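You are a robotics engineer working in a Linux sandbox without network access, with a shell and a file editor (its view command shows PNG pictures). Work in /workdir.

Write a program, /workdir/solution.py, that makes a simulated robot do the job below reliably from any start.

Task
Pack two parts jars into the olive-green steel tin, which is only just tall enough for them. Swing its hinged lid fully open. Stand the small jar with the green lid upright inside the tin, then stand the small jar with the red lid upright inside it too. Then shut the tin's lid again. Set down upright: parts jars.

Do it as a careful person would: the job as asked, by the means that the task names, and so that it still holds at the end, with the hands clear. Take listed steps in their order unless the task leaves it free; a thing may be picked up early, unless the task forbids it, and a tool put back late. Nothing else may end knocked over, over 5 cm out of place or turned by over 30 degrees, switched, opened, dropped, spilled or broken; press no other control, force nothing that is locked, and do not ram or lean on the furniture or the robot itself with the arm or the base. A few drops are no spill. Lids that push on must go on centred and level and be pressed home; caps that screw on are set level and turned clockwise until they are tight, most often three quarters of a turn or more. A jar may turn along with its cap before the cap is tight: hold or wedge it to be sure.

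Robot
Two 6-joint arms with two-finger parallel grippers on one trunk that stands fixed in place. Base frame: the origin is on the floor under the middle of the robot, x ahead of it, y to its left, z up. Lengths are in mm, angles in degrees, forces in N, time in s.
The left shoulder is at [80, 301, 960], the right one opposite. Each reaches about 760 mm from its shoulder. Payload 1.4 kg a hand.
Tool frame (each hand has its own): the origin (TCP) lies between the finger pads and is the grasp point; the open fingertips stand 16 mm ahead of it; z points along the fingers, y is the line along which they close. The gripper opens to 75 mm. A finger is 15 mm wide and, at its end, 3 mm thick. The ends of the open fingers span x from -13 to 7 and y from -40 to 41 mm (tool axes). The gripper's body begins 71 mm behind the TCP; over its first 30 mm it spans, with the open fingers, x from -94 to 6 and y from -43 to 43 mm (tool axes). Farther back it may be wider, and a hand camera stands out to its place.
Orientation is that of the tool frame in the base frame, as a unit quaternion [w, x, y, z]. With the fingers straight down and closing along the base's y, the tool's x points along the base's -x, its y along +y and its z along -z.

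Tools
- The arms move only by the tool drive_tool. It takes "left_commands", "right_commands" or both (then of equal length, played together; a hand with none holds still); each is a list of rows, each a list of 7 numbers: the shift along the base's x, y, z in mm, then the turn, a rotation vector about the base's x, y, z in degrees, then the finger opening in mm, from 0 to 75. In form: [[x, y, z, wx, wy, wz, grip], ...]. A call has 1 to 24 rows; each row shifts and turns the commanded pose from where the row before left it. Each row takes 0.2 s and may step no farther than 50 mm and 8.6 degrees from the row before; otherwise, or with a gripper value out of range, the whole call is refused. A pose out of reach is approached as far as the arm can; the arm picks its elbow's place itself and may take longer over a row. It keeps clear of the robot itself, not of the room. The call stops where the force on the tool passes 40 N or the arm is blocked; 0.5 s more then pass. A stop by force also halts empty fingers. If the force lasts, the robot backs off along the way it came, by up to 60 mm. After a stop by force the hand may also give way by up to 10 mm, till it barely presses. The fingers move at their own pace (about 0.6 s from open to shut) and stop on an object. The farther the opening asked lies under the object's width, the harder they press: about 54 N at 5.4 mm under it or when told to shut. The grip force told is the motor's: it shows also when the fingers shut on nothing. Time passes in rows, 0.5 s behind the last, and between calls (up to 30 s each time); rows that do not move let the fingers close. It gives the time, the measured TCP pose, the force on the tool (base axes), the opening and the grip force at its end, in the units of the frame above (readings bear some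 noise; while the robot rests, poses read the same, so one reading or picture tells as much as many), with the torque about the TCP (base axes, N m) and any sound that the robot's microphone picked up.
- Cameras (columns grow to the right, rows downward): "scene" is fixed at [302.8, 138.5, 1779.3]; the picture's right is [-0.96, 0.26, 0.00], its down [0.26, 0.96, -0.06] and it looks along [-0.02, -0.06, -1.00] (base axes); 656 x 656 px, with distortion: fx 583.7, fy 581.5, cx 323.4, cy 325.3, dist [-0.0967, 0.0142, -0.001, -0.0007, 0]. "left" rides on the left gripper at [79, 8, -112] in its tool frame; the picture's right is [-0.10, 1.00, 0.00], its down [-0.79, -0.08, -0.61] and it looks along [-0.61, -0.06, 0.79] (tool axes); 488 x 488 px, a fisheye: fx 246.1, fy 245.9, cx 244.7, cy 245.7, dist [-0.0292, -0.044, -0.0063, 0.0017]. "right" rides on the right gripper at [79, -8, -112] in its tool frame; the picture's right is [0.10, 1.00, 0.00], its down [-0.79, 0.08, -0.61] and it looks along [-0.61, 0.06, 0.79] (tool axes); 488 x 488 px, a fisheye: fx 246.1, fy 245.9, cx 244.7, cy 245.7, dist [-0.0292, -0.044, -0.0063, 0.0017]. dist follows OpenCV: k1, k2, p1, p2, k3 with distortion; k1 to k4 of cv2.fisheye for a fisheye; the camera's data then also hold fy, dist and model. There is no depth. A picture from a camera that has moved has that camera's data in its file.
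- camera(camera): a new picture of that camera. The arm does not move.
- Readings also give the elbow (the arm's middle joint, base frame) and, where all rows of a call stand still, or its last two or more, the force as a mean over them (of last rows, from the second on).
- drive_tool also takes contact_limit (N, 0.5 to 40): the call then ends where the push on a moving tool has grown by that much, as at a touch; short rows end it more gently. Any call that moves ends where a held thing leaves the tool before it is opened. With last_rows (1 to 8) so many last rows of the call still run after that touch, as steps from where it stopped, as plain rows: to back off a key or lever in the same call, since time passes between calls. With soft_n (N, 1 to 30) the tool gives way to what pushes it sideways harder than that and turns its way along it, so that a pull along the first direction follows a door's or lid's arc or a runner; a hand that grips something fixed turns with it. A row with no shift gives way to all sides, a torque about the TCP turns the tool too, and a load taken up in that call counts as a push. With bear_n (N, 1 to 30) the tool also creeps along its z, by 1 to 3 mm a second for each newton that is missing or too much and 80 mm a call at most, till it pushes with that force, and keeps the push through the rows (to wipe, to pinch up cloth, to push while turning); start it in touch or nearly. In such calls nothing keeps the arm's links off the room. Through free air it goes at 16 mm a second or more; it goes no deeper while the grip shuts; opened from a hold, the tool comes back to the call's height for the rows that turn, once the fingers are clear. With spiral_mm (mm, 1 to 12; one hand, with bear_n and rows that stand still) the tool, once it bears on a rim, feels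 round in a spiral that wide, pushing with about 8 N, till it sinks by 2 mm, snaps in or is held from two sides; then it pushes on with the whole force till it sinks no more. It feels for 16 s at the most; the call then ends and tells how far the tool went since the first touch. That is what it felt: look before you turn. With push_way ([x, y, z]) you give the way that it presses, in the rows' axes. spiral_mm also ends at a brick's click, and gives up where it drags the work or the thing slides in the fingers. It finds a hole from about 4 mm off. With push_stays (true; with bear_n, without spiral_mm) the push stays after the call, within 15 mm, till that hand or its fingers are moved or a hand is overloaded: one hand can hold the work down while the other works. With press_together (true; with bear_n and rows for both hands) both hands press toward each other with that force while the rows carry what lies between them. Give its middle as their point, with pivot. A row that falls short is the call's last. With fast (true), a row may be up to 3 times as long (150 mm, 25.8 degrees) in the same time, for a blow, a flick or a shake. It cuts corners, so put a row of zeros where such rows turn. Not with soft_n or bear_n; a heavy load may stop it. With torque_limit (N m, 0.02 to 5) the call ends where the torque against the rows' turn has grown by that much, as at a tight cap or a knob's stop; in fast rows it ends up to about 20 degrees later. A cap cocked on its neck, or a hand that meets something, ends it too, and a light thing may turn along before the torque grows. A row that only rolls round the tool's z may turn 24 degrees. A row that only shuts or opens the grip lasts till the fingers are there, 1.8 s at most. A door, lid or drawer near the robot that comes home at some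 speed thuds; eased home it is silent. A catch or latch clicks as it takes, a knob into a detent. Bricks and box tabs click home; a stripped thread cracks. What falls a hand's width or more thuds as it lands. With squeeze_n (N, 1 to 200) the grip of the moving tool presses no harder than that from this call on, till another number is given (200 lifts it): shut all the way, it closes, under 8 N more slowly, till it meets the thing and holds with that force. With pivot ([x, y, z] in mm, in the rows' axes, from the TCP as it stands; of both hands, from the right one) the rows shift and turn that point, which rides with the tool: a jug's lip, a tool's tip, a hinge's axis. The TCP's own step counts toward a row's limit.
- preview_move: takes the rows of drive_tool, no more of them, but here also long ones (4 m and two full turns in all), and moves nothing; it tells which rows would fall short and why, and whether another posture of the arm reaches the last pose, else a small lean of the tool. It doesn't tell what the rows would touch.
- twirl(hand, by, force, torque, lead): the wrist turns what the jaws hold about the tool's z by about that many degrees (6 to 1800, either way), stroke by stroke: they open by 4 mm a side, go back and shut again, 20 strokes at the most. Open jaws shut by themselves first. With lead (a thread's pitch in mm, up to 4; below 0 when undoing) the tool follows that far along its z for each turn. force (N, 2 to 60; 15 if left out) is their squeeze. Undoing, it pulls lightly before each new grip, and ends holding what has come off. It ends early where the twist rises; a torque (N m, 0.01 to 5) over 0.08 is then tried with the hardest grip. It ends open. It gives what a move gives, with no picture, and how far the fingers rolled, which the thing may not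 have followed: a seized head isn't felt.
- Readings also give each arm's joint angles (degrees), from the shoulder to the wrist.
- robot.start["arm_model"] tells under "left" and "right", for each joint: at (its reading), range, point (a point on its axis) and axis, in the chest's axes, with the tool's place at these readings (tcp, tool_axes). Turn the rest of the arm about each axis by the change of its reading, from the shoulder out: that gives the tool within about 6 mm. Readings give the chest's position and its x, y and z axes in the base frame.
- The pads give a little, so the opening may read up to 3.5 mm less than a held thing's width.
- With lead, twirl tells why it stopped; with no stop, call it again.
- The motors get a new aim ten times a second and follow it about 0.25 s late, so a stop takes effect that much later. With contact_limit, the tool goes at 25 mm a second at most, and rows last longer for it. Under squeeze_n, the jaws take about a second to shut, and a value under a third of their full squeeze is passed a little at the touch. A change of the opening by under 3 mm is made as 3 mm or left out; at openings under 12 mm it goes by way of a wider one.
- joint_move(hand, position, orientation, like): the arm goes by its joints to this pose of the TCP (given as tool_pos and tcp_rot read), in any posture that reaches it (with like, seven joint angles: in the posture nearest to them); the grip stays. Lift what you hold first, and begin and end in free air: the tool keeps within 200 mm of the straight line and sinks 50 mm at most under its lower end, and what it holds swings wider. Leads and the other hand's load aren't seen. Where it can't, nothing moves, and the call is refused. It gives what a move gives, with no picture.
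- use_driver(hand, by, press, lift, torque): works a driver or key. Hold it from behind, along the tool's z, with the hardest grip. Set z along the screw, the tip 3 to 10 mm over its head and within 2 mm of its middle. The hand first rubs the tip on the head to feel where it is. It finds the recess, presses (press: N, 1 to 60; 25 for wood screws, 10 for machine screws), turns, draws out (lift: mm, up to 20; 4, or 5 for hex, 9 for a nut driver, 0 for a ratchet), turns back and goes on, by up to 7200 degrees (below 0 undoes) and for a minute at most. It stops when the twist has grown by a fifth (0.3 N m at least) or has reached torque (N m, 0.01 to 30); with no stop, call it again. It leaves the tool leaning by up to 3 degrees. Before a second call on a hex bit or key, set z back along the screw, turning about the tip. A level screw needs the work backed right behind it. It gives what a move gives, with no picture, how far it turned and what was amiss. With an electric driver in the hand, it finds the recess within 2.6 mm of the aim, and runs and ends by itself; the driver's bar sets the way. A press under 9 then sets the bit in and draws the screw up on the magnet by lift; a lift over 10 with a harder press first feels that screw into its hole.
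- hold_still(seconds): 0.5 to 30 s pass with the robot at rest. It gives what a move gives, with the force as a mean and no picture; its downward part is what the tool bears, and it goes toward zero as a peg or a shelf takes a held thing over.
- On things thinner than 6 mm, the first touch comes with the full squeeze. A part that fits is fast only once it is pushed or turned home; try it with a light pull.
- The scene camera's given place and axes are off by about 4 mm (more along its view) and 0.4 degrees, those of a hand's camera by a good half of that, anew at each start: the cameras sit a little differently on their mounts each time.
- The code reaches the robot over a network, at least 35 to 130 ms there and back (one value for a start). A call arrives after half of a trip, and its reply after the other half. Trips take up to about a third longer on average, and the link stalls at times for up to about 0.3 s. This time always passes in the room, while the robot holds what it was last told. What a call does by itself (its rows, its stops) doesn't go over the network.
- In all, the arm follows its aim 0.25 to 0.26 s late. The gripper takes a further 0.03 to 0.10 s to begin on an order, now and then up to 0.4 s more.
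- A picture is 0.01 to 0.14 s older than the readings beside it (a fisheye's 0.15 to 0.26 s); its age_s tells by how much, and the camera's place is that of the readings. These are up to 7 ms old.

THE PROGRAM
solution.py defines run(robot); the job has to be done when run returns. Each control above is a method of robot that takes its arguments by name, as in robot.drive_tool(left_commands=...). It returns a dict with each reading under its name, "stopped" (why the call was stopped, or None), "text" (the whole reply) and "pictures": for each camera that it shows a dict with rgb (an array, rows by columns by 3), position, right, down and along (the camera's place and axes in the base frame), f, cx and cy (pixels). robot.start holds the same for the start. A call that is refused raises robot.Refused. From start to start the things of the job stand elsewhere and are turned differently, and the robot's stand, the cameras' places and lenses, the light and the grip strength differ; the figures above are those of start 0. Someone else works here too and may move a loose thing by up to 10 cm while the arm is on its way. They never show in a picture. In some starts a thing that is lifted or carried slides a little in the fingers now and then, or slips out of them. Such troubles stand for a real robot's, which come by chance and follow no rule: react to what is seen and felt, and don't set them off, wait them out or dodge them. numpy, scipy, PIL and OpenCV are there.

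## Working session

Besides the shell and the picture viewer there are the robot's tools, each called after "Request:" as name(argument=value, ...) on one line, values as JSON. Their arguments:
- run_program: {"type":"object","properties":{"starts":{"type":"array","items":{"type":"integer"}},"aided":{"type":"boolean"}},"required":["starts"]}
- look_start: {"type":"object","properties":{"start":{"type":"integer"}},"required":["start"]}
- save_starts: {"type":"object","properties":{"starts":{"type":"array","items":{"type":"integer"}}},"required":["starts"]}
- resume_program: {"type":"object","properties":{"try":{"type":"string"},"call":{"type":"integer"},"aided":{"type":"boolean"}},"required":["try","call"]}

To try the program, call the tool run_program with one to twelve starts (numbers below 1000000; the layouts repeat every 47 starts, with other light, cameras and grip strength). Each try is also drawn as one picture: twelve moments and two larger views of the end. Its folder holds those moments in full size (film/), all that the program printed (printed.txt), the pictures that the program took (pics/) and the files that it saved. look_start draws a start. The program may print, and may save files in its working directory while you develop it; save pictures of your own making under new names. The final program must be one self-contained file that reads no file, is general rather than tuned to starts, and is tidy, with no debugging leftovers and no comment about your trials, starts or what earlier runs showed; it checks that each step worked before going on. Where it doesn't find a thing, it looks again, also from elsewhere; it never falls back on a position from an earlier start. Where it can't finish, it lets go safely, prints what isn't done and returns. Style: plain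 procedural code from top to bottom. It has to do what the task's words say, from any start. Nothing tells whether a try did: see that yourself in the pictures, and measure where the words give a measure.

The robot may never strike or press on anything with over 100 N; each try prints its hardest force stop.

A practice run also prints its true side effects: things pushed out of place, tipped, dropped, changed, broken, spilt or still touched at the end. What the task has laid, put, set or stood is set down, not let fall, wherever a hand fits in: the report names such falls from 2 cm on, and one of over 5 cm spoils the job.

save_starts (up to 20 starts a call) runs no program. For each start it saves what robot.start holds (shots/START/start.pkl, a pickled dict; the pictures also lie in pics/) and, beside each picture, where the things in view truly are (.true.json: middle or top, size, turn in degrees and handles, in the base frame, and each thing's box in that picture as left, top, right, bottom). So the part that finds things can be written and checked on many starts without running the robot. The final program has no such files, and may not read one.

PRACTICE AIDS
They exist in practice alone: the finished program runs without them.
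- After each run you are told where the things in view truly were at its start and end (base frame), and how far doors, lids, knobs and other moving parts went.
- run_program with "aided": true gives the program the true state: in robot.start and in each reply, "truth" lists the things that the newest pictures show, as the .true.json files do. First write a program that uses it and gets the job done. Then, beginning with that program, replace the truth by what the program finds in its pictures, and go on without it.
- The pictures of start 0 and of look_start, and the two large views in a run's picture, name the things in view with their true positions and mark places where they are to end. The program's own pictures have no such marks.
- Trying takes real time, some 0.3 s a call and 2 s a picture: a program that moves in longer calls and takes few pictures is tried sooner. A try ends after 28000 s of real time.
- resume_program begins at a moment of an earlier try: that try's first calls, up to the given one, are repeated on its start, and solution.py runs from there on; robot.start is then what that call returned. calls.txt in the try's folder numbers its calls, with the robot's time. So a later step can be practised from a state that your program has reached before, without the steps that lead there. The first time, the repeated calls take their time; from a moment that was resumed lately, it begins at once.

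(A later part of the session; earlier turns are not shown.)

Request:
run_program(starts=[58,59,60,64,49,67,68,69,70,71], aided=true)

```text
start 58: the program ran to its end; ended at 154 s after 93 calls; force stops 0; side effects: none; picture: runs/011_start58/film.png
truly, at the start (base frame, mm): battery tin lid middle [462.0, -76.0, 814.0], turned to -0.0 degrees (shut 0.0, open 100.0); M5 parts jar middle [637.0, -198.0, 777.0], turned -45.0 degrees; M3 parts jar middle [397.0, 42.0, 777.0], turned -45.0 degrees; red jar lid middle [397.0, 42.0, 802.0], turned -45.0 degrees; steel battery tin middle [461.0, -82.0, 781.0], turned 172.0 degrees; radio throttle stick middle [536.0, 262.0, 811.0], turned to -25.0 degrees (shut -25.0, open 25.0); parts dish middle [447.0, 309.0, 762.0], turned -45.0 degrees; green jar lid middle [637.0, -198.0, 802.0], turned -45.0 degrees; circuit board middle [385.0, 357.0, 756.0], turned -53.0 degrees; radio yaw gimbal middle [544.0, 270.0, 788.0], turned to 0.0 degrees (shut -25.0, open 25.0); radio power button middle [574.0, 235.0, 792.0], slid to -0.0 (shut 0.0, open 2.0); radio pitch stick middle [609.0, 205.0, 814.0], turned to -0.0 degrees (shut -25.0, open 25.0); radio controller middle [579.0, 240.0, 774.0], turned -45.0 degrees; radio roll gimbal middle [609.0, 205.0, 788.0], turned to 0.0 degrees (shut -25.0, open 25.0); radio arm switch middle [559.0, 302.0, 803.0], turned to -20.0 degrees (shut -20.0, open 20.0); circuit board middle [332.0, 410.0, 756.0], turned -39.0 degrees
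truly, at the end (base frame, mm): battery tin lid middle [463.0, -76.0, 814.0], turned to -0.0 degrees (shut 0.0, open 100.0); M3 parts jar middle [436.0, -73.0, 779.0], turned -1.0 degrees; circuit board middle [332.0, 410.0, 756.0], turned -39.0 degrees; soldering iron middle [348.0, 589.0, 790.0], turned 45.0 degrees; circuit board middle [385.0, 357.0, 756.0], turned -53.0 degrees; solder wire tube middle [419.0, 501.0, 757.0], turned 25.0 degrees; iron stand middle [339.0, 580.0, 775.0], turned -45.0 degrees; soldering iron cord middle [178.0, 612.0, 756.0]; nail brush middle [484.0, 463.0, 767.0], turned 35.0 degrees; parts dish middle [447.0, 309.0, 762.0], turned -45.0 degrees; brass wool middle [477.0, 598.0, 769.0], slid to -0.0 (shut 0.0, open 7.0); brass wool tip cleaner middle [477.0, 598.0, 761.0], turned -45.0 degrees; insulating tape middle [537.0, 396.0, 759.0], turned -45.0 degrees; radio throttle stick middle [536.0, 262.0, 811.0], turned to -25.0 degrees (shut -25.0, open 25.0); radio arm switch middle [559.0, 302.0, 803.0], turned to -20.0 degrees (shut -20.0, open 20.0); radio yaw gimbal middle [544.0, 270.0, 788.0], turned to 0.0 degrees (shut -25.0, open 25.0)
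truly, parts that move: battery tin lid turns from 0 (shut) to 100 (open) degrees: -0 at the start, -0 to 100 on the way, -0 at the end; radio throttle stick turns from -25 (shut) to 25 (open) degrees: -25 at the start, -25 to -25 on the way, -25 at the end; radio yaw gimbal turns from -25 (shut) to 25 (open) degrees: 0 at the start, 0 to 0 on the way, 0 at the end; radio power button slides from 0 (shut) to 2 (open) mm: -0 at the start, -0 to -0 on the way, -0 at the end; radio pitch stick turns from -25 (shut) to 25 (open) degrees: -0 at the start, -0 to -0 on the way, -0 at the end; radio roll gimbal turns from -25 (shut) to 25 (open) degrees: 0 at the start, 0 to 0 on the way, 0 at the end; radio arm switch turns from -20 (shut) to 20 (open) degrees: -20 at the start, -20 to -20 on the way, -20 at the end; brass wool slides from 0 (shut) to 7 (open) mm: -0 at the start, -0 to -0 on the way, -0 at the end
Done: both jars stand in the tin and its lid is shut.

start 59: the program ran to its end; ended at 154 s after 85 calls; force stops 0; side effects: none; picture: runs/011_start59/film.png
truly, at the start (base frame, mm): battery tin lid middle [529.0, -74.0, 814.0], turned to -0.0 degrees (shut 0.0, open 100.0); M5 parts jar middle [684.0, -108.0, 777.0], turned -45.0 degrees; M3 parts jar middle [443.0, 132.0, 777.0], turned -45.0 degrees; red jar lid middle [443.0, 132.0, 802.0], turned -45.0 degrees; steel battery tin middle [530.0, -69.0, 781.0], turned -4.0 degrees; circuit board middle [456.0, 357.0, 756.0], turned -53.0 degrees; parts dish middle [518.0, 309.0, 762.0], turned -45.0 degrees; circuit board middle [403.0, 410.0, 756.0], turned -39.0 degrees; radio throttle stick middle [607.0, 262.0, 811.0], turned to -25.0 degrees (shut -25.0, open 25.0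)
truly, at the end (base frame, mm): battery tin lid middle [528.0, -71.0, 814.0], turned to -0.0 degrees (shut 0.0, open 100.0); circuit board middle [456.0, 357.0, 756.0], turned -53.0 degrees; parts dish middle [518.0, 309.0, 762.0], turned -45.0 degrees; insulating tape middle [608.0, 396.0, 759.0], turned -45.0 degrees
truly, parts that move: battery tin lid turns from 0 (shut) to 100 (open) degrees: -0 at the start, -0 to 99.9 on the way, -0 at the end; radio throttle stick turns from -25 (shut) to 25 (open) degrees: -25 at the start, -25 to -25 on the way, -25 at the end; soldering station switch turns from -20 (shut) to 20 (open) degrees: -20 at the start, -20 to -20 on the way, -20 at the end; soldering temperature dial turns from -125 (shut) to 125 (open) degrees: -125 at the start, -125 to -125 on the way, -125 at the end; brass wool slides from 0 (shut) to 7 (open) mm: -0 at the start, -0 to -0 on the way, -0 at the end; radio pitch stick turns from -25 (shut) to 25 (open) degrees: -0 at the start, -0 to -0 on the way, -0 at the end; radio roll gimbal turns from -25 (shut) to 25 (open) degrees: 0 at the start, 0 to 0 on the way, 0 at the end; radio power button slides from 0 (shut) to 2 (open) mm: -0 at the start, -0 to -0 on the way, -0 at the end
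Done: both jars stand in the tin and its lid is shut.

start 60: the program ran to its end; ended at 170 s after 97 calls; force stops 0; side effects: none; picture: runs/011_start60/film.png
truly, at the start (base frame, mm): battery tin lid middle [449.0, 128.0, 814.0], turned to -0.0 degrees (shut 0.0, open 100.0); M5 parts jar middle [545.0, -36.0, 777.0], turned -45.0 degrees; M3 parts jar middle [305.0, 204.0, 777.0], turned -45.0 degrees; red jar lid middle [305.0, 204.0, 802.0], turned -45.0 degrees; steel battery tin middle [450.0, 122.0, 781.0], turned -161.0 degrees; circuit board middle [421.0, 392.0, 756.0], turned -53.0 degrees; parts dish middle [483.0, 344.0, 762.0], turned -45.0 degrees; circuit board middle [368.0, 445.0, 756.0], turned -39.0 degrees; green jar lid middle [545.0, -36.0, 802.0], turned -45.0 degrees; radio yaw gimbal middle [580.0, 305.0, 788.0], turned to 0.0 degrees (shut -25.0, open 25.0); radio controller middle [614.0, 275.0, 774.0], turned -45.0 degrees; radio roll gimbal middle [645.0, 240.0, 788.0], turned to 0.0 degrees (shut -25.0, open 25.0); insulating tape middle [573.0, 431.0, 759.0], turned -45.0 degrees; solder wire tube middle [455.0, 537.0, 757.0], turned 25.0 degrees; nail brush middle [520.0, 499.0, 767.0], turned 35.0 degrees; blue jar lid middle [637.0, -100.0, 802.0], turned -45.0 degrees
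truly, at the end (base frame, mm): battery tin lid middle [451.0, 123.0, 814.0], turned to -0.0 degrees (shut 0.0, open 100.0); M5 parts jar middle [415.0, 115.0, 779.0], turned -42.0 degrees; M3 parts jar middle [489.0, 123.0, 779.0], turned 80.0 degrees; circuit board middle [368.0, 445.0, 756.0], turned -39.0 degrees; circuit board middle [421.0, 392.0, 756.0], turned -53.0 degrees; solder wire tube middle [455.0, 537.0, 757.0], turned 25.0 degrees; iron stand middle [375.0, 615.0, 775.0], turned -45.0 degrees; soldering iron cord middle [214.0, 647.0, 756.0]; parts dish middle [483.0, 344.0, 762.0], turned -45.0 degrees; nail brush middle [520.0, 499.0, 767.0], turned 35.0 degrees; radio throttle stick middle [571.0, 297.0, 811.0], turned to -25.0 degrees (shut -25.0, open 25.0); insulating tape middle [573.0, 431.0, 759.0], turned -45.0 degrees; brass wool middle [513.0, 633.0, 769.0], slid to -0.0 (shut 0.0, open 7.0); radio yaw gimbal middle [580.0, 305.0, 788.0], turned to 0.0 degrees (shut -25.0, open 25.0); green jar lid middle [415.0, 115.0, 804.0], turned -42.0 degrees; brass wool tip cleaner middle [513.0, 633.0, 761.0], turned -45.0 degrees
truly, parts that move: battery tin lid turns from 0 (shut) to 100 (open) degrees: -0 at the start, -0 to 100 on the way, -0 at the end; radio yaw gimbal turns from -25 (shut) to 25 (open) degrees: 0 at the start, 0 to 0 on the way, 0 at the end; radio roll gimbal turns from -25 (shut) to 25 (open) degrees: 0 at the start, 0 to 0 on the way, 0 at the end; soldering station switch turns from -20 (shut) to 20 (open) degrees: -20 at the start, -20 to -20 on the way, -20 at the end; brass wool slides from 0 (shut) to 7 (open) mm: -0 at the start, -0 to -0 on the way, -0 at the end; radio throttle stick turns from -25 (shut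) to 25 (open) degrees: -25 at the start, -25 to -25 on the way, -25 at the end; radio pitch stick turns from -25 (shut) to 25 (open) degrees: -0 at the start, -0 to -0 on the way, -0 at the end; radio power button slides from 0 (shut) to 2 (open) mm: -0 at the start, -0 to -0 on the way, -0 at the end
Done: both jars stand in the tin and its lid is shut.

start 64: the program ran to its end; ended at 163 s after 92 calls; force stops 0; side effects: none; picture: runs/011_start64/film.png
truly, at the start (base frame, mm): battery tin lid middle [361.0, 133.0, 814.0], turned to -0.0 degrees (shut 0.0, open 100.0); M5 parts jar middle [490.0, -52.0, 777.0], turned -45.0 degrees; M3 parts jar middle [250.0, 189.0, 777.0], turned -45.0 degrees; red jar lid middle [250.0, 189.0, 802.0], turned -45.0 degrees; steel battery tin middle [366.0, 130.0, 781.0], turned -117.0 degrees; green jar lid middle [490.0, -52.0, 802.0], turned -45.0 degrees; radio throttle stick middle [501.0, 297.0, 811.0], turned to -25.0 degrees (shut -25.0, open 25.0); parts dish middle [412.0, 344.0, 762.0], turned -45.0 degrees; circuit board middle [350.0, 392.0, 756.0], turned -53.0 degrees; radio yaw gimbal middle [509.0, 305.0, 788.0], turned to 0.0 degrees (shut -25.0, open 25.0); radio power button middle [539.0, 270.0, 792.0], slid to -0.0 (shut 0.0, open 2.0); radio arm switch middle [524.0, 337.0, 803.0], turned to -20.0 degrees (shut -20.0, open 20.0); circuit board middle [297.0, 445.0, 756.0], turned -39.0 degrees; radio pitch stick middle [574.0, 240.0, 814.0], turned to -0.0 degrees (shut -25.0, open 25.0); radio controller middle [543.0, 275.0, 774.0], turned -45.0 degrees; blue jar lid middle [582.0, -115.0, 802.0], turned -45.0 degrees
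truly, at the end (base frame, mm): battery tin lid middle [376.0, 133.0, 814.0], turned to -0.0 degrees (shut 0.0, open 100.0); M5 parts jar middle [353.0, 101.0, 779.0], turned 31.0 degrees; steel battery tin top [381.0, 129.0, 752.0], turned -124.0 degrees; M3 parts jar middle [377.0, 163.0, 779.0], turned 11.0 degrees; circuit board middle [297.0, 445.0, 756.0], turned -39.0 degrees; soldering iron middle [313.0, 624.0, 790.0], turned 45.0 degrees; circuit board middle [350.0, 392.0, 756.0], turned -53.0 degrees; solder wire tube middle [384.0, 537.0, 757.0], turned 25.0 degrees; iron stand middle [304.0, 615.0, 775.0], turned -45.0 degrees; nail brush middle [449.0, 499.0, 767.0], turned 35.0 degrees; parts dish middle [412.0, 344.0, 762.0], turned -45.0 degrees; soldering iron cord middle [143.0, 647.0, 756.0]; soldering station switch middle [305.0, 755.0, 833.0], turned to -20.0 degrees (shut -20.0, open 20.0); brass wool middle [442.0, 633.0, 769.0], slid to -0.0 (shut 0.0, open 7.0); radio throttle stick middle [501.0, 297.0, 811.0], turned to -25.0 degrees (shut -25.0, open 25.0); insulating tape middle [502.0, 431.0, 759.0], turned -45.0 degrees
truly, parts that move: battery tin lid turns from 0 (shut) to 100 (open) degrees: -0 at the start, -0 to 100 on the way, -0 at the end; radio throttle stick turns from -25 (shut) to 25 (open) degrees: -25 at the start, -25 to -25 on the way, -25 at the end; radio yaw gimbal turns from -25 (shut) to 25 (open) degrees: 0 at the start, 0 to 0 on the way, 0 at the end; radio power button slides from 0 (shut) to 2 (open) mm: -0 at the start, -0 to -0 on the way, -0 at the end; radio arm switch turns from -20 (shut) to 20 (open) degrees: -20 at the start, -20 to -20 on the way, -20 at the end; radio pitch stick turns from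 -25 (shut) to 25 (open) degrees: -0 at the start, -0 to -0 on the way, -0 at the end; soldering station switch turns from -20 (shut) to 20 (open) degrees: -20 at the start, -20 to -20 on the way, -20 at the end; brass wool slides from 0 (shut) to 7 (open) mm: -0 at the start, -0 to -0 on the way, -0 at the end
Done: both jars stand in the tin and its lid is shut.

start 49: the program ran to its end; ended at 721 s after 454 calls; force stops 0; side effects: screw jar3 is still touched; screw jar3/cap is still touched; picture: runs/011_start49/film.png
truly, at the start (base frame, mm): battery tin lid middle [580.0, -44.0, 814.0], turned to -0.0 degrees (shut 0.0, open 100.0); M5 parts jar middle [610.0, -190.0, 777.0], turned -90.0 degrees; M3 parts jar middle [610.0, 150.0, 777.0], turned -90.0 degrees; green jar lid middle [610.0, -190.0, 802.0], turned -90.0 degrees; steel battery tin middle [574.0, -43.0, 781.0], turned 77.0 degrees; red jar lid middle [610.0, 150.0, 802.0], turned -90.0 degrees; blue jar lid middle [630.0, -300.0, 802.0], turned -90.0 degrees; M2 parts jar middle [630.0, -300.0, 777.0], turned -90.0 degrees
truly, at the end (base frame, mm): battery tin lid middle [504.0, -25.0, 875.0], turned to 99.2 degrees (shut 0.0, open 100.0); M5 parts jar middle [613.0, -195.0, 818.0], turned -151.0 degrees; steel battery tin top [569.0, -42.0, 752.0], turned 75.0 degrees; M3 parts jar middle [610.0, 150.0, 777.0], turned -90.0 degrees; green jar lid middle [615.0, -196.0, 844.0], turned -151.0 degrees; blue jar lid middle [630.0, -300.0, 802.0], turned -90.0 degrees; M2 parts jar middle [630.0, -300.0, 777.0], turned -90.0 degrees; steel battery tin middle [569.0, -42.0, 781.0], turned 75.0 degrees; battery checker middle [815.0, -200.0, 766.0], turned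 0.0 degrees; yellow battery middle [795.0, -300.0, 768.0], turned -90.0 degrees; charge lead plug middle [862.0, -236.0, 754.0], turned 180.0 degrees; yellow battery black lead middle [793.0, -402.0, 758.0]; radio pitch stick middle [876.0, -86.0, 814.0], turned to -0.0 degrees (shut -25.0, open 25.0); charge lead middle [887.0, -181.0, 753.0]; yellow battery red lead middle [800.0, -401.0, 762.0]; radio roll gimbal middle [876.0, -86.0, 788.0], turned to 0.0 degrees (shut -25.0, open 25.0)
truly, parts that move: battery tin lid turns from 0 (shut) to 100 (open) degrees: -0 at the start, -0 to 99.2 on the way, 99.2 at the end; radio pitch stick turns from -25 (shut) to 25 (open) degrees: -0 at the start, -0 to -0 on the way, -0 at the end; radio throttle stick turns from -25 (shut) to 25 (open) degrees: -25 at the start, -25 to -25 on the way, -25 at the end; radio power button slides from 0 (shut) to 2 (open) mm: -0 at the start, -0 to -0 on the way, -0 at the end; radio roll gimbal turns from -25 (shut) to 25 (open) degrees: 0 at the start, 0 to 0 on the way, 0 at the end; radio yaw gimbal turns from -25 (shut) to 25 (open) degrees: 0 at the start, 0 to 0 on the way, 0 at the end; red drone nose starboard motor turns from 0 (shut) to 360 (open) degrees: 0 at the start, 0 to 0 on the way, 0 at the end
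Not done

start 67: the program ran to its end; ended at 158 s after 87 calls; force stops 0; side effects: none; picture: runs/011_start67/film.png
truly, at the start (base frame, mm): battery tin lid middle [487.0, 22.0, 814.0], turned to -0.0 degrees (shut 0.0, open 100.0); M5 parts jar middle [592.0, -129.0, 777.0], turned -45.0 degrees; M3 parts jar middle [351.0, 111.0, 777.0], turned -45.0 degrees; red jar lid middle [351.0, 111.0, 802.0], turned -45.0 degrees; steel battery tin middle [491.0, 27.0, 781.0], turned -35.0 degrees; parts dish middle [483.0, 345.0, 762.0], turned -45.0 degrees; circuit board middle [421.0, 393.0, 756.0], turned -53.0 degrees; radio throttle stick middle [571.0, 297.0, 811.0], turned to -25.0 degrees (shut -25.0, open 25.0); radio yaw gimbal middle [580.0, 306.0, 788.0], turned to 0.0 degrees (shut -25.0, open 25.0); circuit board middle [368.0, 446.0, 756.0], turned -39.0 degrees; green jar lid middle [592.0, -129.0, 802.0], turned -45.0 degrees; radio power button middle [609.0, 270.0, 792.0], slid to -0.0 (shut 0.0, open 2.0); radio controller middle [614.0, 275.0, 774.0], turned -45.0 degrees; radio pitch stick middle [645.0, 241.0, 814.0], turned to -0.0 degrees (shut -25.0, open 25.0); radio roll gimbal middle [645.0, 241.0, 788.0], turned to 0.0 degrees (shut -25.0, open 25.0)
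truly, at the end (base frame, mm): battery tin lid middle [491.0, 24.0, 814.0], turned to -0.0 degrees (shut 0.0, open 100.0); steel battery tin top [494.0, 29.0, 752.0], turned -35.0 degrees; circuit board middle [368.0, 446.0, 756.0], turned -39.0 degrees; circuit board middle [421.0, 393.0, 756.0], turned -53.0 degrees; solder wire tube middle [455.0, 537.0, 757.0], turned 25.0 degrees; parts dish middle [483.0, 345.0, 762.0], turned -45.0 degrees; nail brush middle [520.0, 499.0, 767.0], turned 35.0 degrees; radio throttle stick middle [571.0, 297.0, 811.0], turned to -25.0 degrees (shut -25.0, open 25.0); insulating tape middle [573.0, 432.0, 759.0], turned -45.0 degrees; radio yaw gimbal middle [580.0, 306.0, 788.0], turned to 0.0 degrees (shut -25.0, open 25.0)
truly, parts that move: battery tin lid turns from 0 (shut) to 100 (open) degrees: -0 at the start, -0 to 98 on the way, -0 at the end; radio throttle stick turns from -25 (shut) to 25 (open) degrees: -25 at the start, -25 to -25 on the way, -25 at the end; radio yaw gimbal turns from -25 (shut) to 25 (open) degrees: 0 at the start, 0 to 0 on the way, 0 at the end; radio power button slides from 0 (shut) to 2 (open) mm: -0 at the start, -0 to -0 on the way, -0 at the end; radio pitch stick turns from -25 (shut) to 25 (open) degrees: -0 at the start, -0 to -0 on the way, -0 at the end; radio roll gimbal turns from -25 (shut) to 25 (open) degrees: 0 at the start, 0 to 0 on the way, 0 at the end; brass wool slides from 0 (shut) to 7 (open) mm: -0 at the start, -0 to -0 on the way, -0 at the end; radio beeper switch turns from -20 (shut) to 20 (open) degrees: -20 at the start, -20 to -20 on the way, -20 at the end
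Done: both jars stand in the tin and its lid is shut.

start 68: the program ran to its end; ended at 211 s after 116 calls; force stops 0; side effects: none; picture: runs/011_start68/film.png
truly, at the start (base frame, mm): battery tin lid middle [440.0, 11.0, 814.0], turned to -0.0 degrees (shut 0.0, open 100.0); M5 parts jar middle [536.0, -98.0, 777.0], turned -45.0 degrees; M3 parts jar middle [296.0, 143.0, 777.0], turned -45.0 degrees; red jar lid middle [296.0, 143.0, 802.0], turned -45.0 degrees; steel battery tin middle [441.0, 5.0, 781.0], turned -171.0 degrees; radio throttle stick middle [536.0, 262.0, 811.0], turned to -25.0 degrees (shut -25.0, open 25.0); parts dish middle [448.0, 309.0, 762.0], turned -45.0 degrees; circuit board middle [385.0, 357.0, 756.0], turned -53.0 degrees; radio yaw gimbal middle [544.0, 270.0, 788.0], turned to 0.0 degrees (shut -25.0, open 25.0); green jar lid middle [536.0, -98.0, 802.0], turned -45.0 degrees; radio power button middle [574.0, 235.0, 792.0], slid to -0.0 (shut 0.0, open 2.0); circuit board middle [332.0, 410.0, 756.0], turned -39.0 degrees; radio controller middle [579.0, 239.0, 774.0], turned -45.0 degrees; radio pitch stick middle [610.0, 205.0, 814.0], turned to -0.0 degrees (shut -25.0, open 25.0); radio roll gimbal middle [610.0, 205.0, 788.0], turned to 0.0 degrees (shut -25.0, open 25.0); insulating tape middle [537.0, 396.0, 759.0], turned -45.0 degrees
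truly, at the end (base frame, mm): battery tin lid middle [440.0, 7.0, 814.0], turned to -0.0 degrees (shut 0.0, open 100.0); M5 parts jar middle [482.0, 9.0, 779.0], turned -151.0 degrees; steel battery tin top [441.0, 1.0, 752.0], turned -172.0 degrees; M3 parts jar middle [410.0, 10.0, 779.0], turned -10.0 degrees; circuit board middle [332.0, 410.0, 756.0], turned -39.0 degrees; circuit board middle [385.0, 357.0, 756.0], turned -53.0 degrees; solder wire tube middle [420.0, 501.0, 757.0], turned 25.0 degrees; nail brush middle [484.0, 463.0, 767.0], turned 35.0 degrees; soldering iron cord middle [178.0, 612.0, 756.0]; parts dish middle [448.0, 309.0, 762.0], turned -45.0 degrees; brass wool middle [477.0, 598.0, 769.0], slid to -0.0 (shut 0.0, open 7.0); brass wool tip cleaner middle [477.0, 598.0, 761.0], turned -45.0 degrees; insulating tape middle [537.0, 396.0, 759.0], turned -45.0 degrees; radio throttle stick middle [536.0, 262.0, 811.0], turned to -25.0 degrees (shut -25.0, open 25.0); radio yaw gimbal middle [544.0, 270.0, 788.0], turned to 0.0 degrees (shut -25.0, open 25.0); radio power button middle [574.0, 235.0, 792.0], slid to -0.0 (shut 0.0, open 2.0)
truly, parts that move: battery tin lid turns from 0 (shut) to 100 (open) degrees: -0 at the start, -0 to 100 on the way, -0 at the end; radio throttle stick turns from -25 (shut) to 25 (open) degrees: -25 at the start, -25 to -25 on the way, -25 at the end; radio yaw gimbal turns from -25 (shut) to 25 (open) degrees: 0 at the start, 0 to 0 on the way, 0 at the end; radio power button slides from 0 (shut) to 2 (open) mm: -0 at the start, -0 to -0 on the way, -0 at the end; radio pitch stick turns from -25 (shut) to 25 (open) degrees: -0 at the start, -0 to -0 on the way, -0 at the end; radio roll gimbal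 turns from -25 (shut) to 25 (open) degrees: 0 at the start, 0 to 0 on the way, 0 at the end; soldering station switch turns from -20 (shut) to 20 (open) degrees: -20 at the start, -20 to -20 on the way, -20 at the end; brass wool slides from 0 (shut) to 7 (open) mm: -0 at the start, -0 to -0 on the way, -0 at the end
Done: both jars stand in the tin and its lid is shut.

start 69: the program ran to its end; ended at 170 s after 93 calls; force stops 0; side effects: none; picture: runs/011_start69/film.png
truly, at the start (base frame, mm): battery tin lid middle [535.0, 10.0, 814.0], turned to -0.0 degrees (shut 0.0, open 100.0); M5 parts jar middle [597.0, -158.0, 777.0], turned -45.0 degrees; M3 parts jar middle [356.0, 82.0, 777.0], turned -45.0 degrees; red jar lid middle [356.0, 82.0, 802.0], turned -45.0 degrees; circuit board middle [474.0, 269.0, 756.0], turned -39.0 degrees; circuit board middle [527.0, 216.0, 756.0], turned -53.0 degrees; green jar lid middle [597.0, -158.0, 802.0], turned -45.0 degrees; steel battery tin middle [537.0, 4.0, 781.0], turned -159.0 degrees; parts dish middle [589.0, 168.0, 762.0], turned -45.0 degrees; soldering iron middle [490.0, 447.0, 790.0], turned 45.0 degrees; solder wire tube middle [561.0, 360.0, 757.0], turned 25.0 degrees; soldering iron cord middle [319.0, 470.0, 756.0]; iron stand middle [481.0, 439.0, 775.0], turned -45.0 degrees; radio throttle stick middle [677.0, 121.0, 811.0], turned to -25.0 degrees (shut -25.0, open 25.0); nail brush middle [626.0, 322.0, 767.0], turned 35.0 degrees; radio yaw gimbal middle [686.0, 129.0, 788.0], turned to 0.0 degrees (shut -25.0, open 25.0)
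truly, at the end (base frame, mm): battery tin lid middle [535.0, 4.0, 814.0], turned to -0.0 degrees (shut 0.0, open 100.0); M5 parts jar middle [572.0, 13.0, 779.0], turned -105.0 degrees; steel battery tin top [537.0, -2.0, 752.0], turned -161.0 degrees; M3 parts jar middle [509.0, 6.0, 779.0], turned -1.0 degrees; soldering iron cord middle [319.0, 470.0, 756.0]; soldering iron middle [490.0, 447.0, 790.0], turned 45.0 degrees; soldering station switch middle [482.0, 578.0, 833.0], turned to -20.0 degrees (shut -20.0, open 20.0); soldering temperature dial middle [448.0, 621.0, 828.0], turned to -125.0 degrees (shut -125.0, open 125.0); iron stand middle [481.0, 439.0, 775.0], turned -45.0 degrees; soldering station middle [481.0, 622.0, 785.0], turned -45.0 degrees; circuit board middle [474.0, 269.0, 756.0], turned -39.0 degrees; solder wire tube middle [561.0, 360.0, 757.0], turned 25.0 degrees; circuit board middle [527.0, 216.0, 756.0], turned -53.0 degrees; brass wool middle [619.0, 456.0, 769.0], slid to -0.0 (shut 0.0, open 7.0); brass wool tip cleaner middle [619.0, 456.0, 761.0], turned -45.0 degrees
truly, parts that move: battery tin lid turns from 0 (shut) to 100 (open) degrees: -0 at the start, -0 to 99.4 on the way, -0 at the end; radio throttle stick turns from -25 (shut) to 25 (open) degrees: -25 at the start, -25 to -25 on the way, -25 at the end; radio yaw gimbal turns from -25 (shut) to 25 (open) degrees: 0 at the start, 0 to 0 on the way, 0 at the end; soldering station switch turns from -20 (shut) to 20 (open) degrees: -20 at the start, -20 to -20 on the way, -20 at the end; soldering temperature dial turns from -125 (shut) to 125 (open) degrees: -125 at the start, -125 to -125 on the way, -125 at the end; brass wool slides from 0 (shut) to 7 (open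) mm: -0 at the start, -0 to -0 on the way, -0 at the end; radio power button slides from 0 (shut) to 2 (open) mm: -0 at the start, -0 to -0 on the way, -0 at the end; radio pitch stick turns from -25 (shut) to 25 (open) degrees: -0 at the start, -0 to -0 on the way, -0 at the end
Done: both jars stand in the tin and its lid is shut.

start 70: the program ran to its end; ended at 154 s after 88 calls; force stops 0; side effects: none; picture: runs/011_start70/film.png
truly, at the start (base frame, mm): battery tin lid middle [285.0, -128.0, 814.0], turned to -0.0 degrees (shut 0.0, open 100.0); M5 parts jar middle [260.0, -343.0, 777.0], turned -90.0 degrees; M3 parts jar middle [260.0, -3.0, 777.0], turned -90.0 degrees; green jar lid middle [260.0, -343.0, 802.0], turned -90.0 degrees; blue jar lid middle [280.0, -453.0, 802.0], turned -90.0 degrees; M2 parts jar middle [280.0, -453.0, 777.0], turned -90.0 degrees; yellow battery middle [445.0, -450.0, 768.0], turned -90.0 degrees; battery checker middle [465.0, -350.0, 766.0], turned 0.0 degrees; soldering iron cord middle [508.0, 357.0, 756.0]; steel battery tin middle [281.0, -132.0, 781.0], turned 140.0 degrees; radio pitch stick middle [526.0, -236.0, 814.0], turned to -0.0 degrees (shut -25.0, open 25.0); charge lead plug middle [512.0, -386.0, 754.0], turned -180.0 degrees; circuit board middle [475.0, 105.0, 756.0], turned -84.0 degrees; yellow battery black lead middle [443.0, -551.0, 758.0]; yellow battery red lead middle [451.0, -551.0, 762.0]; red jar lid middle [260.0, -3.0, 802.0], turned -90.0 degrees
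truly, at the end (base frame, mm): battery tin lid middle [277.0, -134.0, 814.0], turned to -0.0 degrees (shut 0.0, open 100.0); M5 parts jar middle [299.0, -160.0, 779.0], turned 170.0 degrees; steel battery tin top [273.0, -139.0, 752.0], turned 140.0 degrees; M3 parts jar middle [256.0, -114.0, 779.0], turned -40.0 degrees; blue jar lid middle [280.0, -453.0, 802.0], turned -90.0 degrees; M2 parts jar middle [280.0, -453.0, 777.0], turned -90.0 degrees; yellow battery middle [445.0, -450.0, 768.0], turned -90.0 degrees; yellow battery black lead middle [443.0, -551.0, 758.0]; yellow battery red lead middle [451.0, -551.0, 762.0]; battery checker middle [465.0, -350.0, 766.0], turned 0.0 degrees; green jar lid middle [299.0, -160.0, 804.0], turned 170.0 degrees; soldering iron cord middle [508.0, 357.0, 756.0]; charge lead plug middle [512.0, -386.0, 754.0], turned -180.0 degrees; yellow battery plug middle [449.0, -626.0, 754.0], turned -180.0 degrees; blue battery middle [535.0, -450.0, 766.0], turned -90.0 degrees; red jar lid middle [256.0, -114.0, 804.0], turned -40.0 degrees
truly, parts that move: battery tin lid turns from 0 (shut) to 100 (open) degrees: -0 at the start, -0 to 99.9 on the way, -0 at the end; radio pitch stick turns from -25 (shut) to 25 (open) degrees: -0 at the start, -0 to -0 on the way, -0 at the end; radio roll gimbal turns from -25 (shut) to 25 (open) degrees: 0 at the start, 0 to 0 on the way, 0 at the end; radio throttle stick turns from -25 (shut) to 25 (open) degrees: -25 at the start, -25 to -25 on the way, -25 at the end; radio yaw gimbal turns from -25 (shut) to 25 (open) degrees: 0 at the start, 0 to 0 on the way, 0 at the end; radio power button slides from 0 (shut) to 2 (open) mm: -0 at the start, -0 to -0 on the way, -0 at the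 end
Done: both jars stand in the tin and its lid is shut.

start 71: the program ran to its end; ended at 172 s after 92 calls; force stops 0; side effects: none; picture: runs/011_start71/film.png
truly, at the start (base frame, mm): battery tin lid middle [443.0, 1.0, 814.0], turned to -0.0 degrees (shut 0.0, open 100.0); M5 parts jar middle [580.0, -70.0, 777.0], turned -45.0 degrees; M3 parts jar middle [339.0, 170.0, 777.0], turned -45.0 degrees; red jar lid middle [339.0, 170.0, 802.0], turned -45.0 degrees; steel battery tin middle [445.0, 7.0, 781.0], turned -16.0 degrees; green jar lid middle [580.0, -70.0, 802.0], turned -45.0 degrees; circuit board middle [456.0, 357.0, 756.0], turned -53.0 degrees; parts dish middle [518.0, 309.0, 762.0], turned -45.0 degrees; circuit board middle [403.0, 410.0, 756.0], turned -39.0 degrees; radio yaw gimbal middle [615.0, 270.0, 788.0], turned to 0.0 degrees (shut -25.0, open 25.0); blue jar lid middle [672.0, -134.0, 802.0], turned -45.0 degrees; radio controller middle [649.0, 240.0, 774.0], turned -45.0 degrees; M2 parts jar middle [672.0, -134.0, 777.0], turned -45.0 degrees; radio roll gimbal middle [680.0, 205.0, 788.0], turned to 0.0 degrees (shut -25.0, open 25.0)
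truly, at the end (base frame, mm): battery tin lid middle [446.0, 4.0, 814.0], turned to -0.0 degrees (shut 0.0, open 100.0); steel battery tin top [447.0, 10.0, 752.0], turned -17.0 degrees; circuit board middle [403.0, 410.0, 756.0], turned -39.0 degrees; soldering iron middle [419.0, 589.0, 790.0], turned 45.0 degrees; soldering iron cord middle [249.0, 612.0, 756.0]; iron stand middle [410.0, 580.0, 775.0], turned -45.0 degrees; circuit board middle [456.0, 357.0, 756.0], turned -53.0 degrees; solder wire tube middle [490.0, 501.0, 757.0], turned 25.0 degrees; nail brush middle [555.0, 463.0, 767.0], turned 35.0 degrees; parts dish middle [518.0, 309.0, 762.0], turned -45.0 degrees; insulating tape middle [608.0, 396.0, 759.0], turned -45.0 degrees; radio throttle stick middle [607.0, 262.0, 811.0], turned to -25.0 degrees (shut -25.0, open 25.0); radio arm switch middle [630.0, 302.0, 803.0], turned to -20.0 degrees (shut -20.0, open 20.0)
truly, parts that move: battery tin lid turns from 0 (shut) to 100 (open) degrees: -0 at the start, -0 to 100 on the way, -0 at the end; radio yaw gimbal turns from -25 (shut) to 25 (open) degrees: 0 at the start, 0 to 0 on the way, 0 at the end; radio roll gimbal turns from -25 (shut) to 25 (open) degrees: 0 at the start, 0 to 0 on the way, 0 at the end; soldering station switch turns from -20 (shut) to 20 (open) degrees: -20 at the start, -20 to -20 on the way, -20 at the end; soldering temperature dial turns from -125 (shut) to 125 (open) degrees: -125 at the start, -125 to -125 on the way, -125 at the end; brass wool slides from 0 (shut) to 7 (open) mm: -0 at the start, -0 to -0 on the way, -0 at the end; radio throttle stick turns from -25 (shut) to 25 (open) degrees: -25 at the start, -25 to -25 on the way, -25 at the end;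 radio pitch stick turns from -25 (shut) to 25 (open) degrees: -0 at the start, -0 to -0 on the way, -0 at the end
Done: both jars stand in the tin and its lid is shut.
```

```bash
cd /workdir; ls; ls runs | tail -30; wc -l src/*.py; python3 dev/brief.py runs/011_start49 | head -150
```

```text
dev
pics
runs
shots
solution.py
src
start0
007_start33
008_start33
009_start10
009_start3
009_start33
009_start4
009_start8
009_start9
010_start0
010_start11
010_start12
010_start13
010_start14
010_start15
010_start16
010_start17
010_start18
010_start2
010_start5
010_start7
011_start49
011_start58
011_start59
011_start60
011_start64
011_start67
011_start68
011_start69
011_start70
011_start71
  156 src/a_geometry.py
  342 src/b_vision.py
  338 src/c_planning.py
  189 src/d_motion.py
  323 src/e_job.py
 1348 total
011_start49 . S pin@53 lid=82.9 led@63 lid=99.2 . S [NOTE transfer green right 0.06 on_bench 30.00] gri43.9@88 low43.9@97 . S [NOTE transfer green right 0.07 on_bench 30.00] gri43.2@123 low43.2@132 . S [NOTE transfer green right 0.07 on_bench 30.00] gri!!74.3@156 . S [NOTE transfer green right 0.07 on_bench 30.00] gri43.7@178 low43.7@188 . S [NOTE transfer green right 0.07 on_bench 30.00] gri44.4@211 low44.4@222 . S [NOTE transfer green right 0.07 on_bench 30.00] gri43.9@251 low43.9@263 . S [NOTE transfer green right 0.07 on_bench 30.00] gri43.2@290 low43.2@301 . S [NOTE transfer green right 0.07 on_bench 30.00] gri44.4@329 low44.4@340 . S [NOTE transfer green right 0.07 on_bench 30.00] gri44.9@363 low44.9@373 . S [NOTE transfer green right 0.07 on_bench 30.00] gri44.9@400 low44.9@410 . S [NOTE transfer green right 0.07 on_bench 30.00] gri43.9@434 low43.9@445 . S [NOTE transfer green right 0.07 on_bench 30.00] gri44.9@470 low44.9@480 . S [NOTE transfer green right 0.07 on_bench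 30.00] gri43.0@501 low43.0@510 . S [NOTE transfer green right 0.07 on_bench 30.00] gri43.0@537 low43.0@549 . S [NOTE transfer green right 0.07 on_bench 30.00] gri44.2@575 low43.9@586 . S [NOTE transfer green right 0.07 on_bench 30.00] gri43.7@610 low43.7@619 . S [NOTE transfer green right 0.07 on_bench 30.00] gri43.7@642 low43.7@653 . S [NOTE transfer green right 0.07 on_bench 30.00] gri44.6@678 low44.6@687 . S [NOTE transfer green right 0.07 on_bench 30.00] gri44.4@708 low!!44.4@719 END 721.2 cpu 79.19
```

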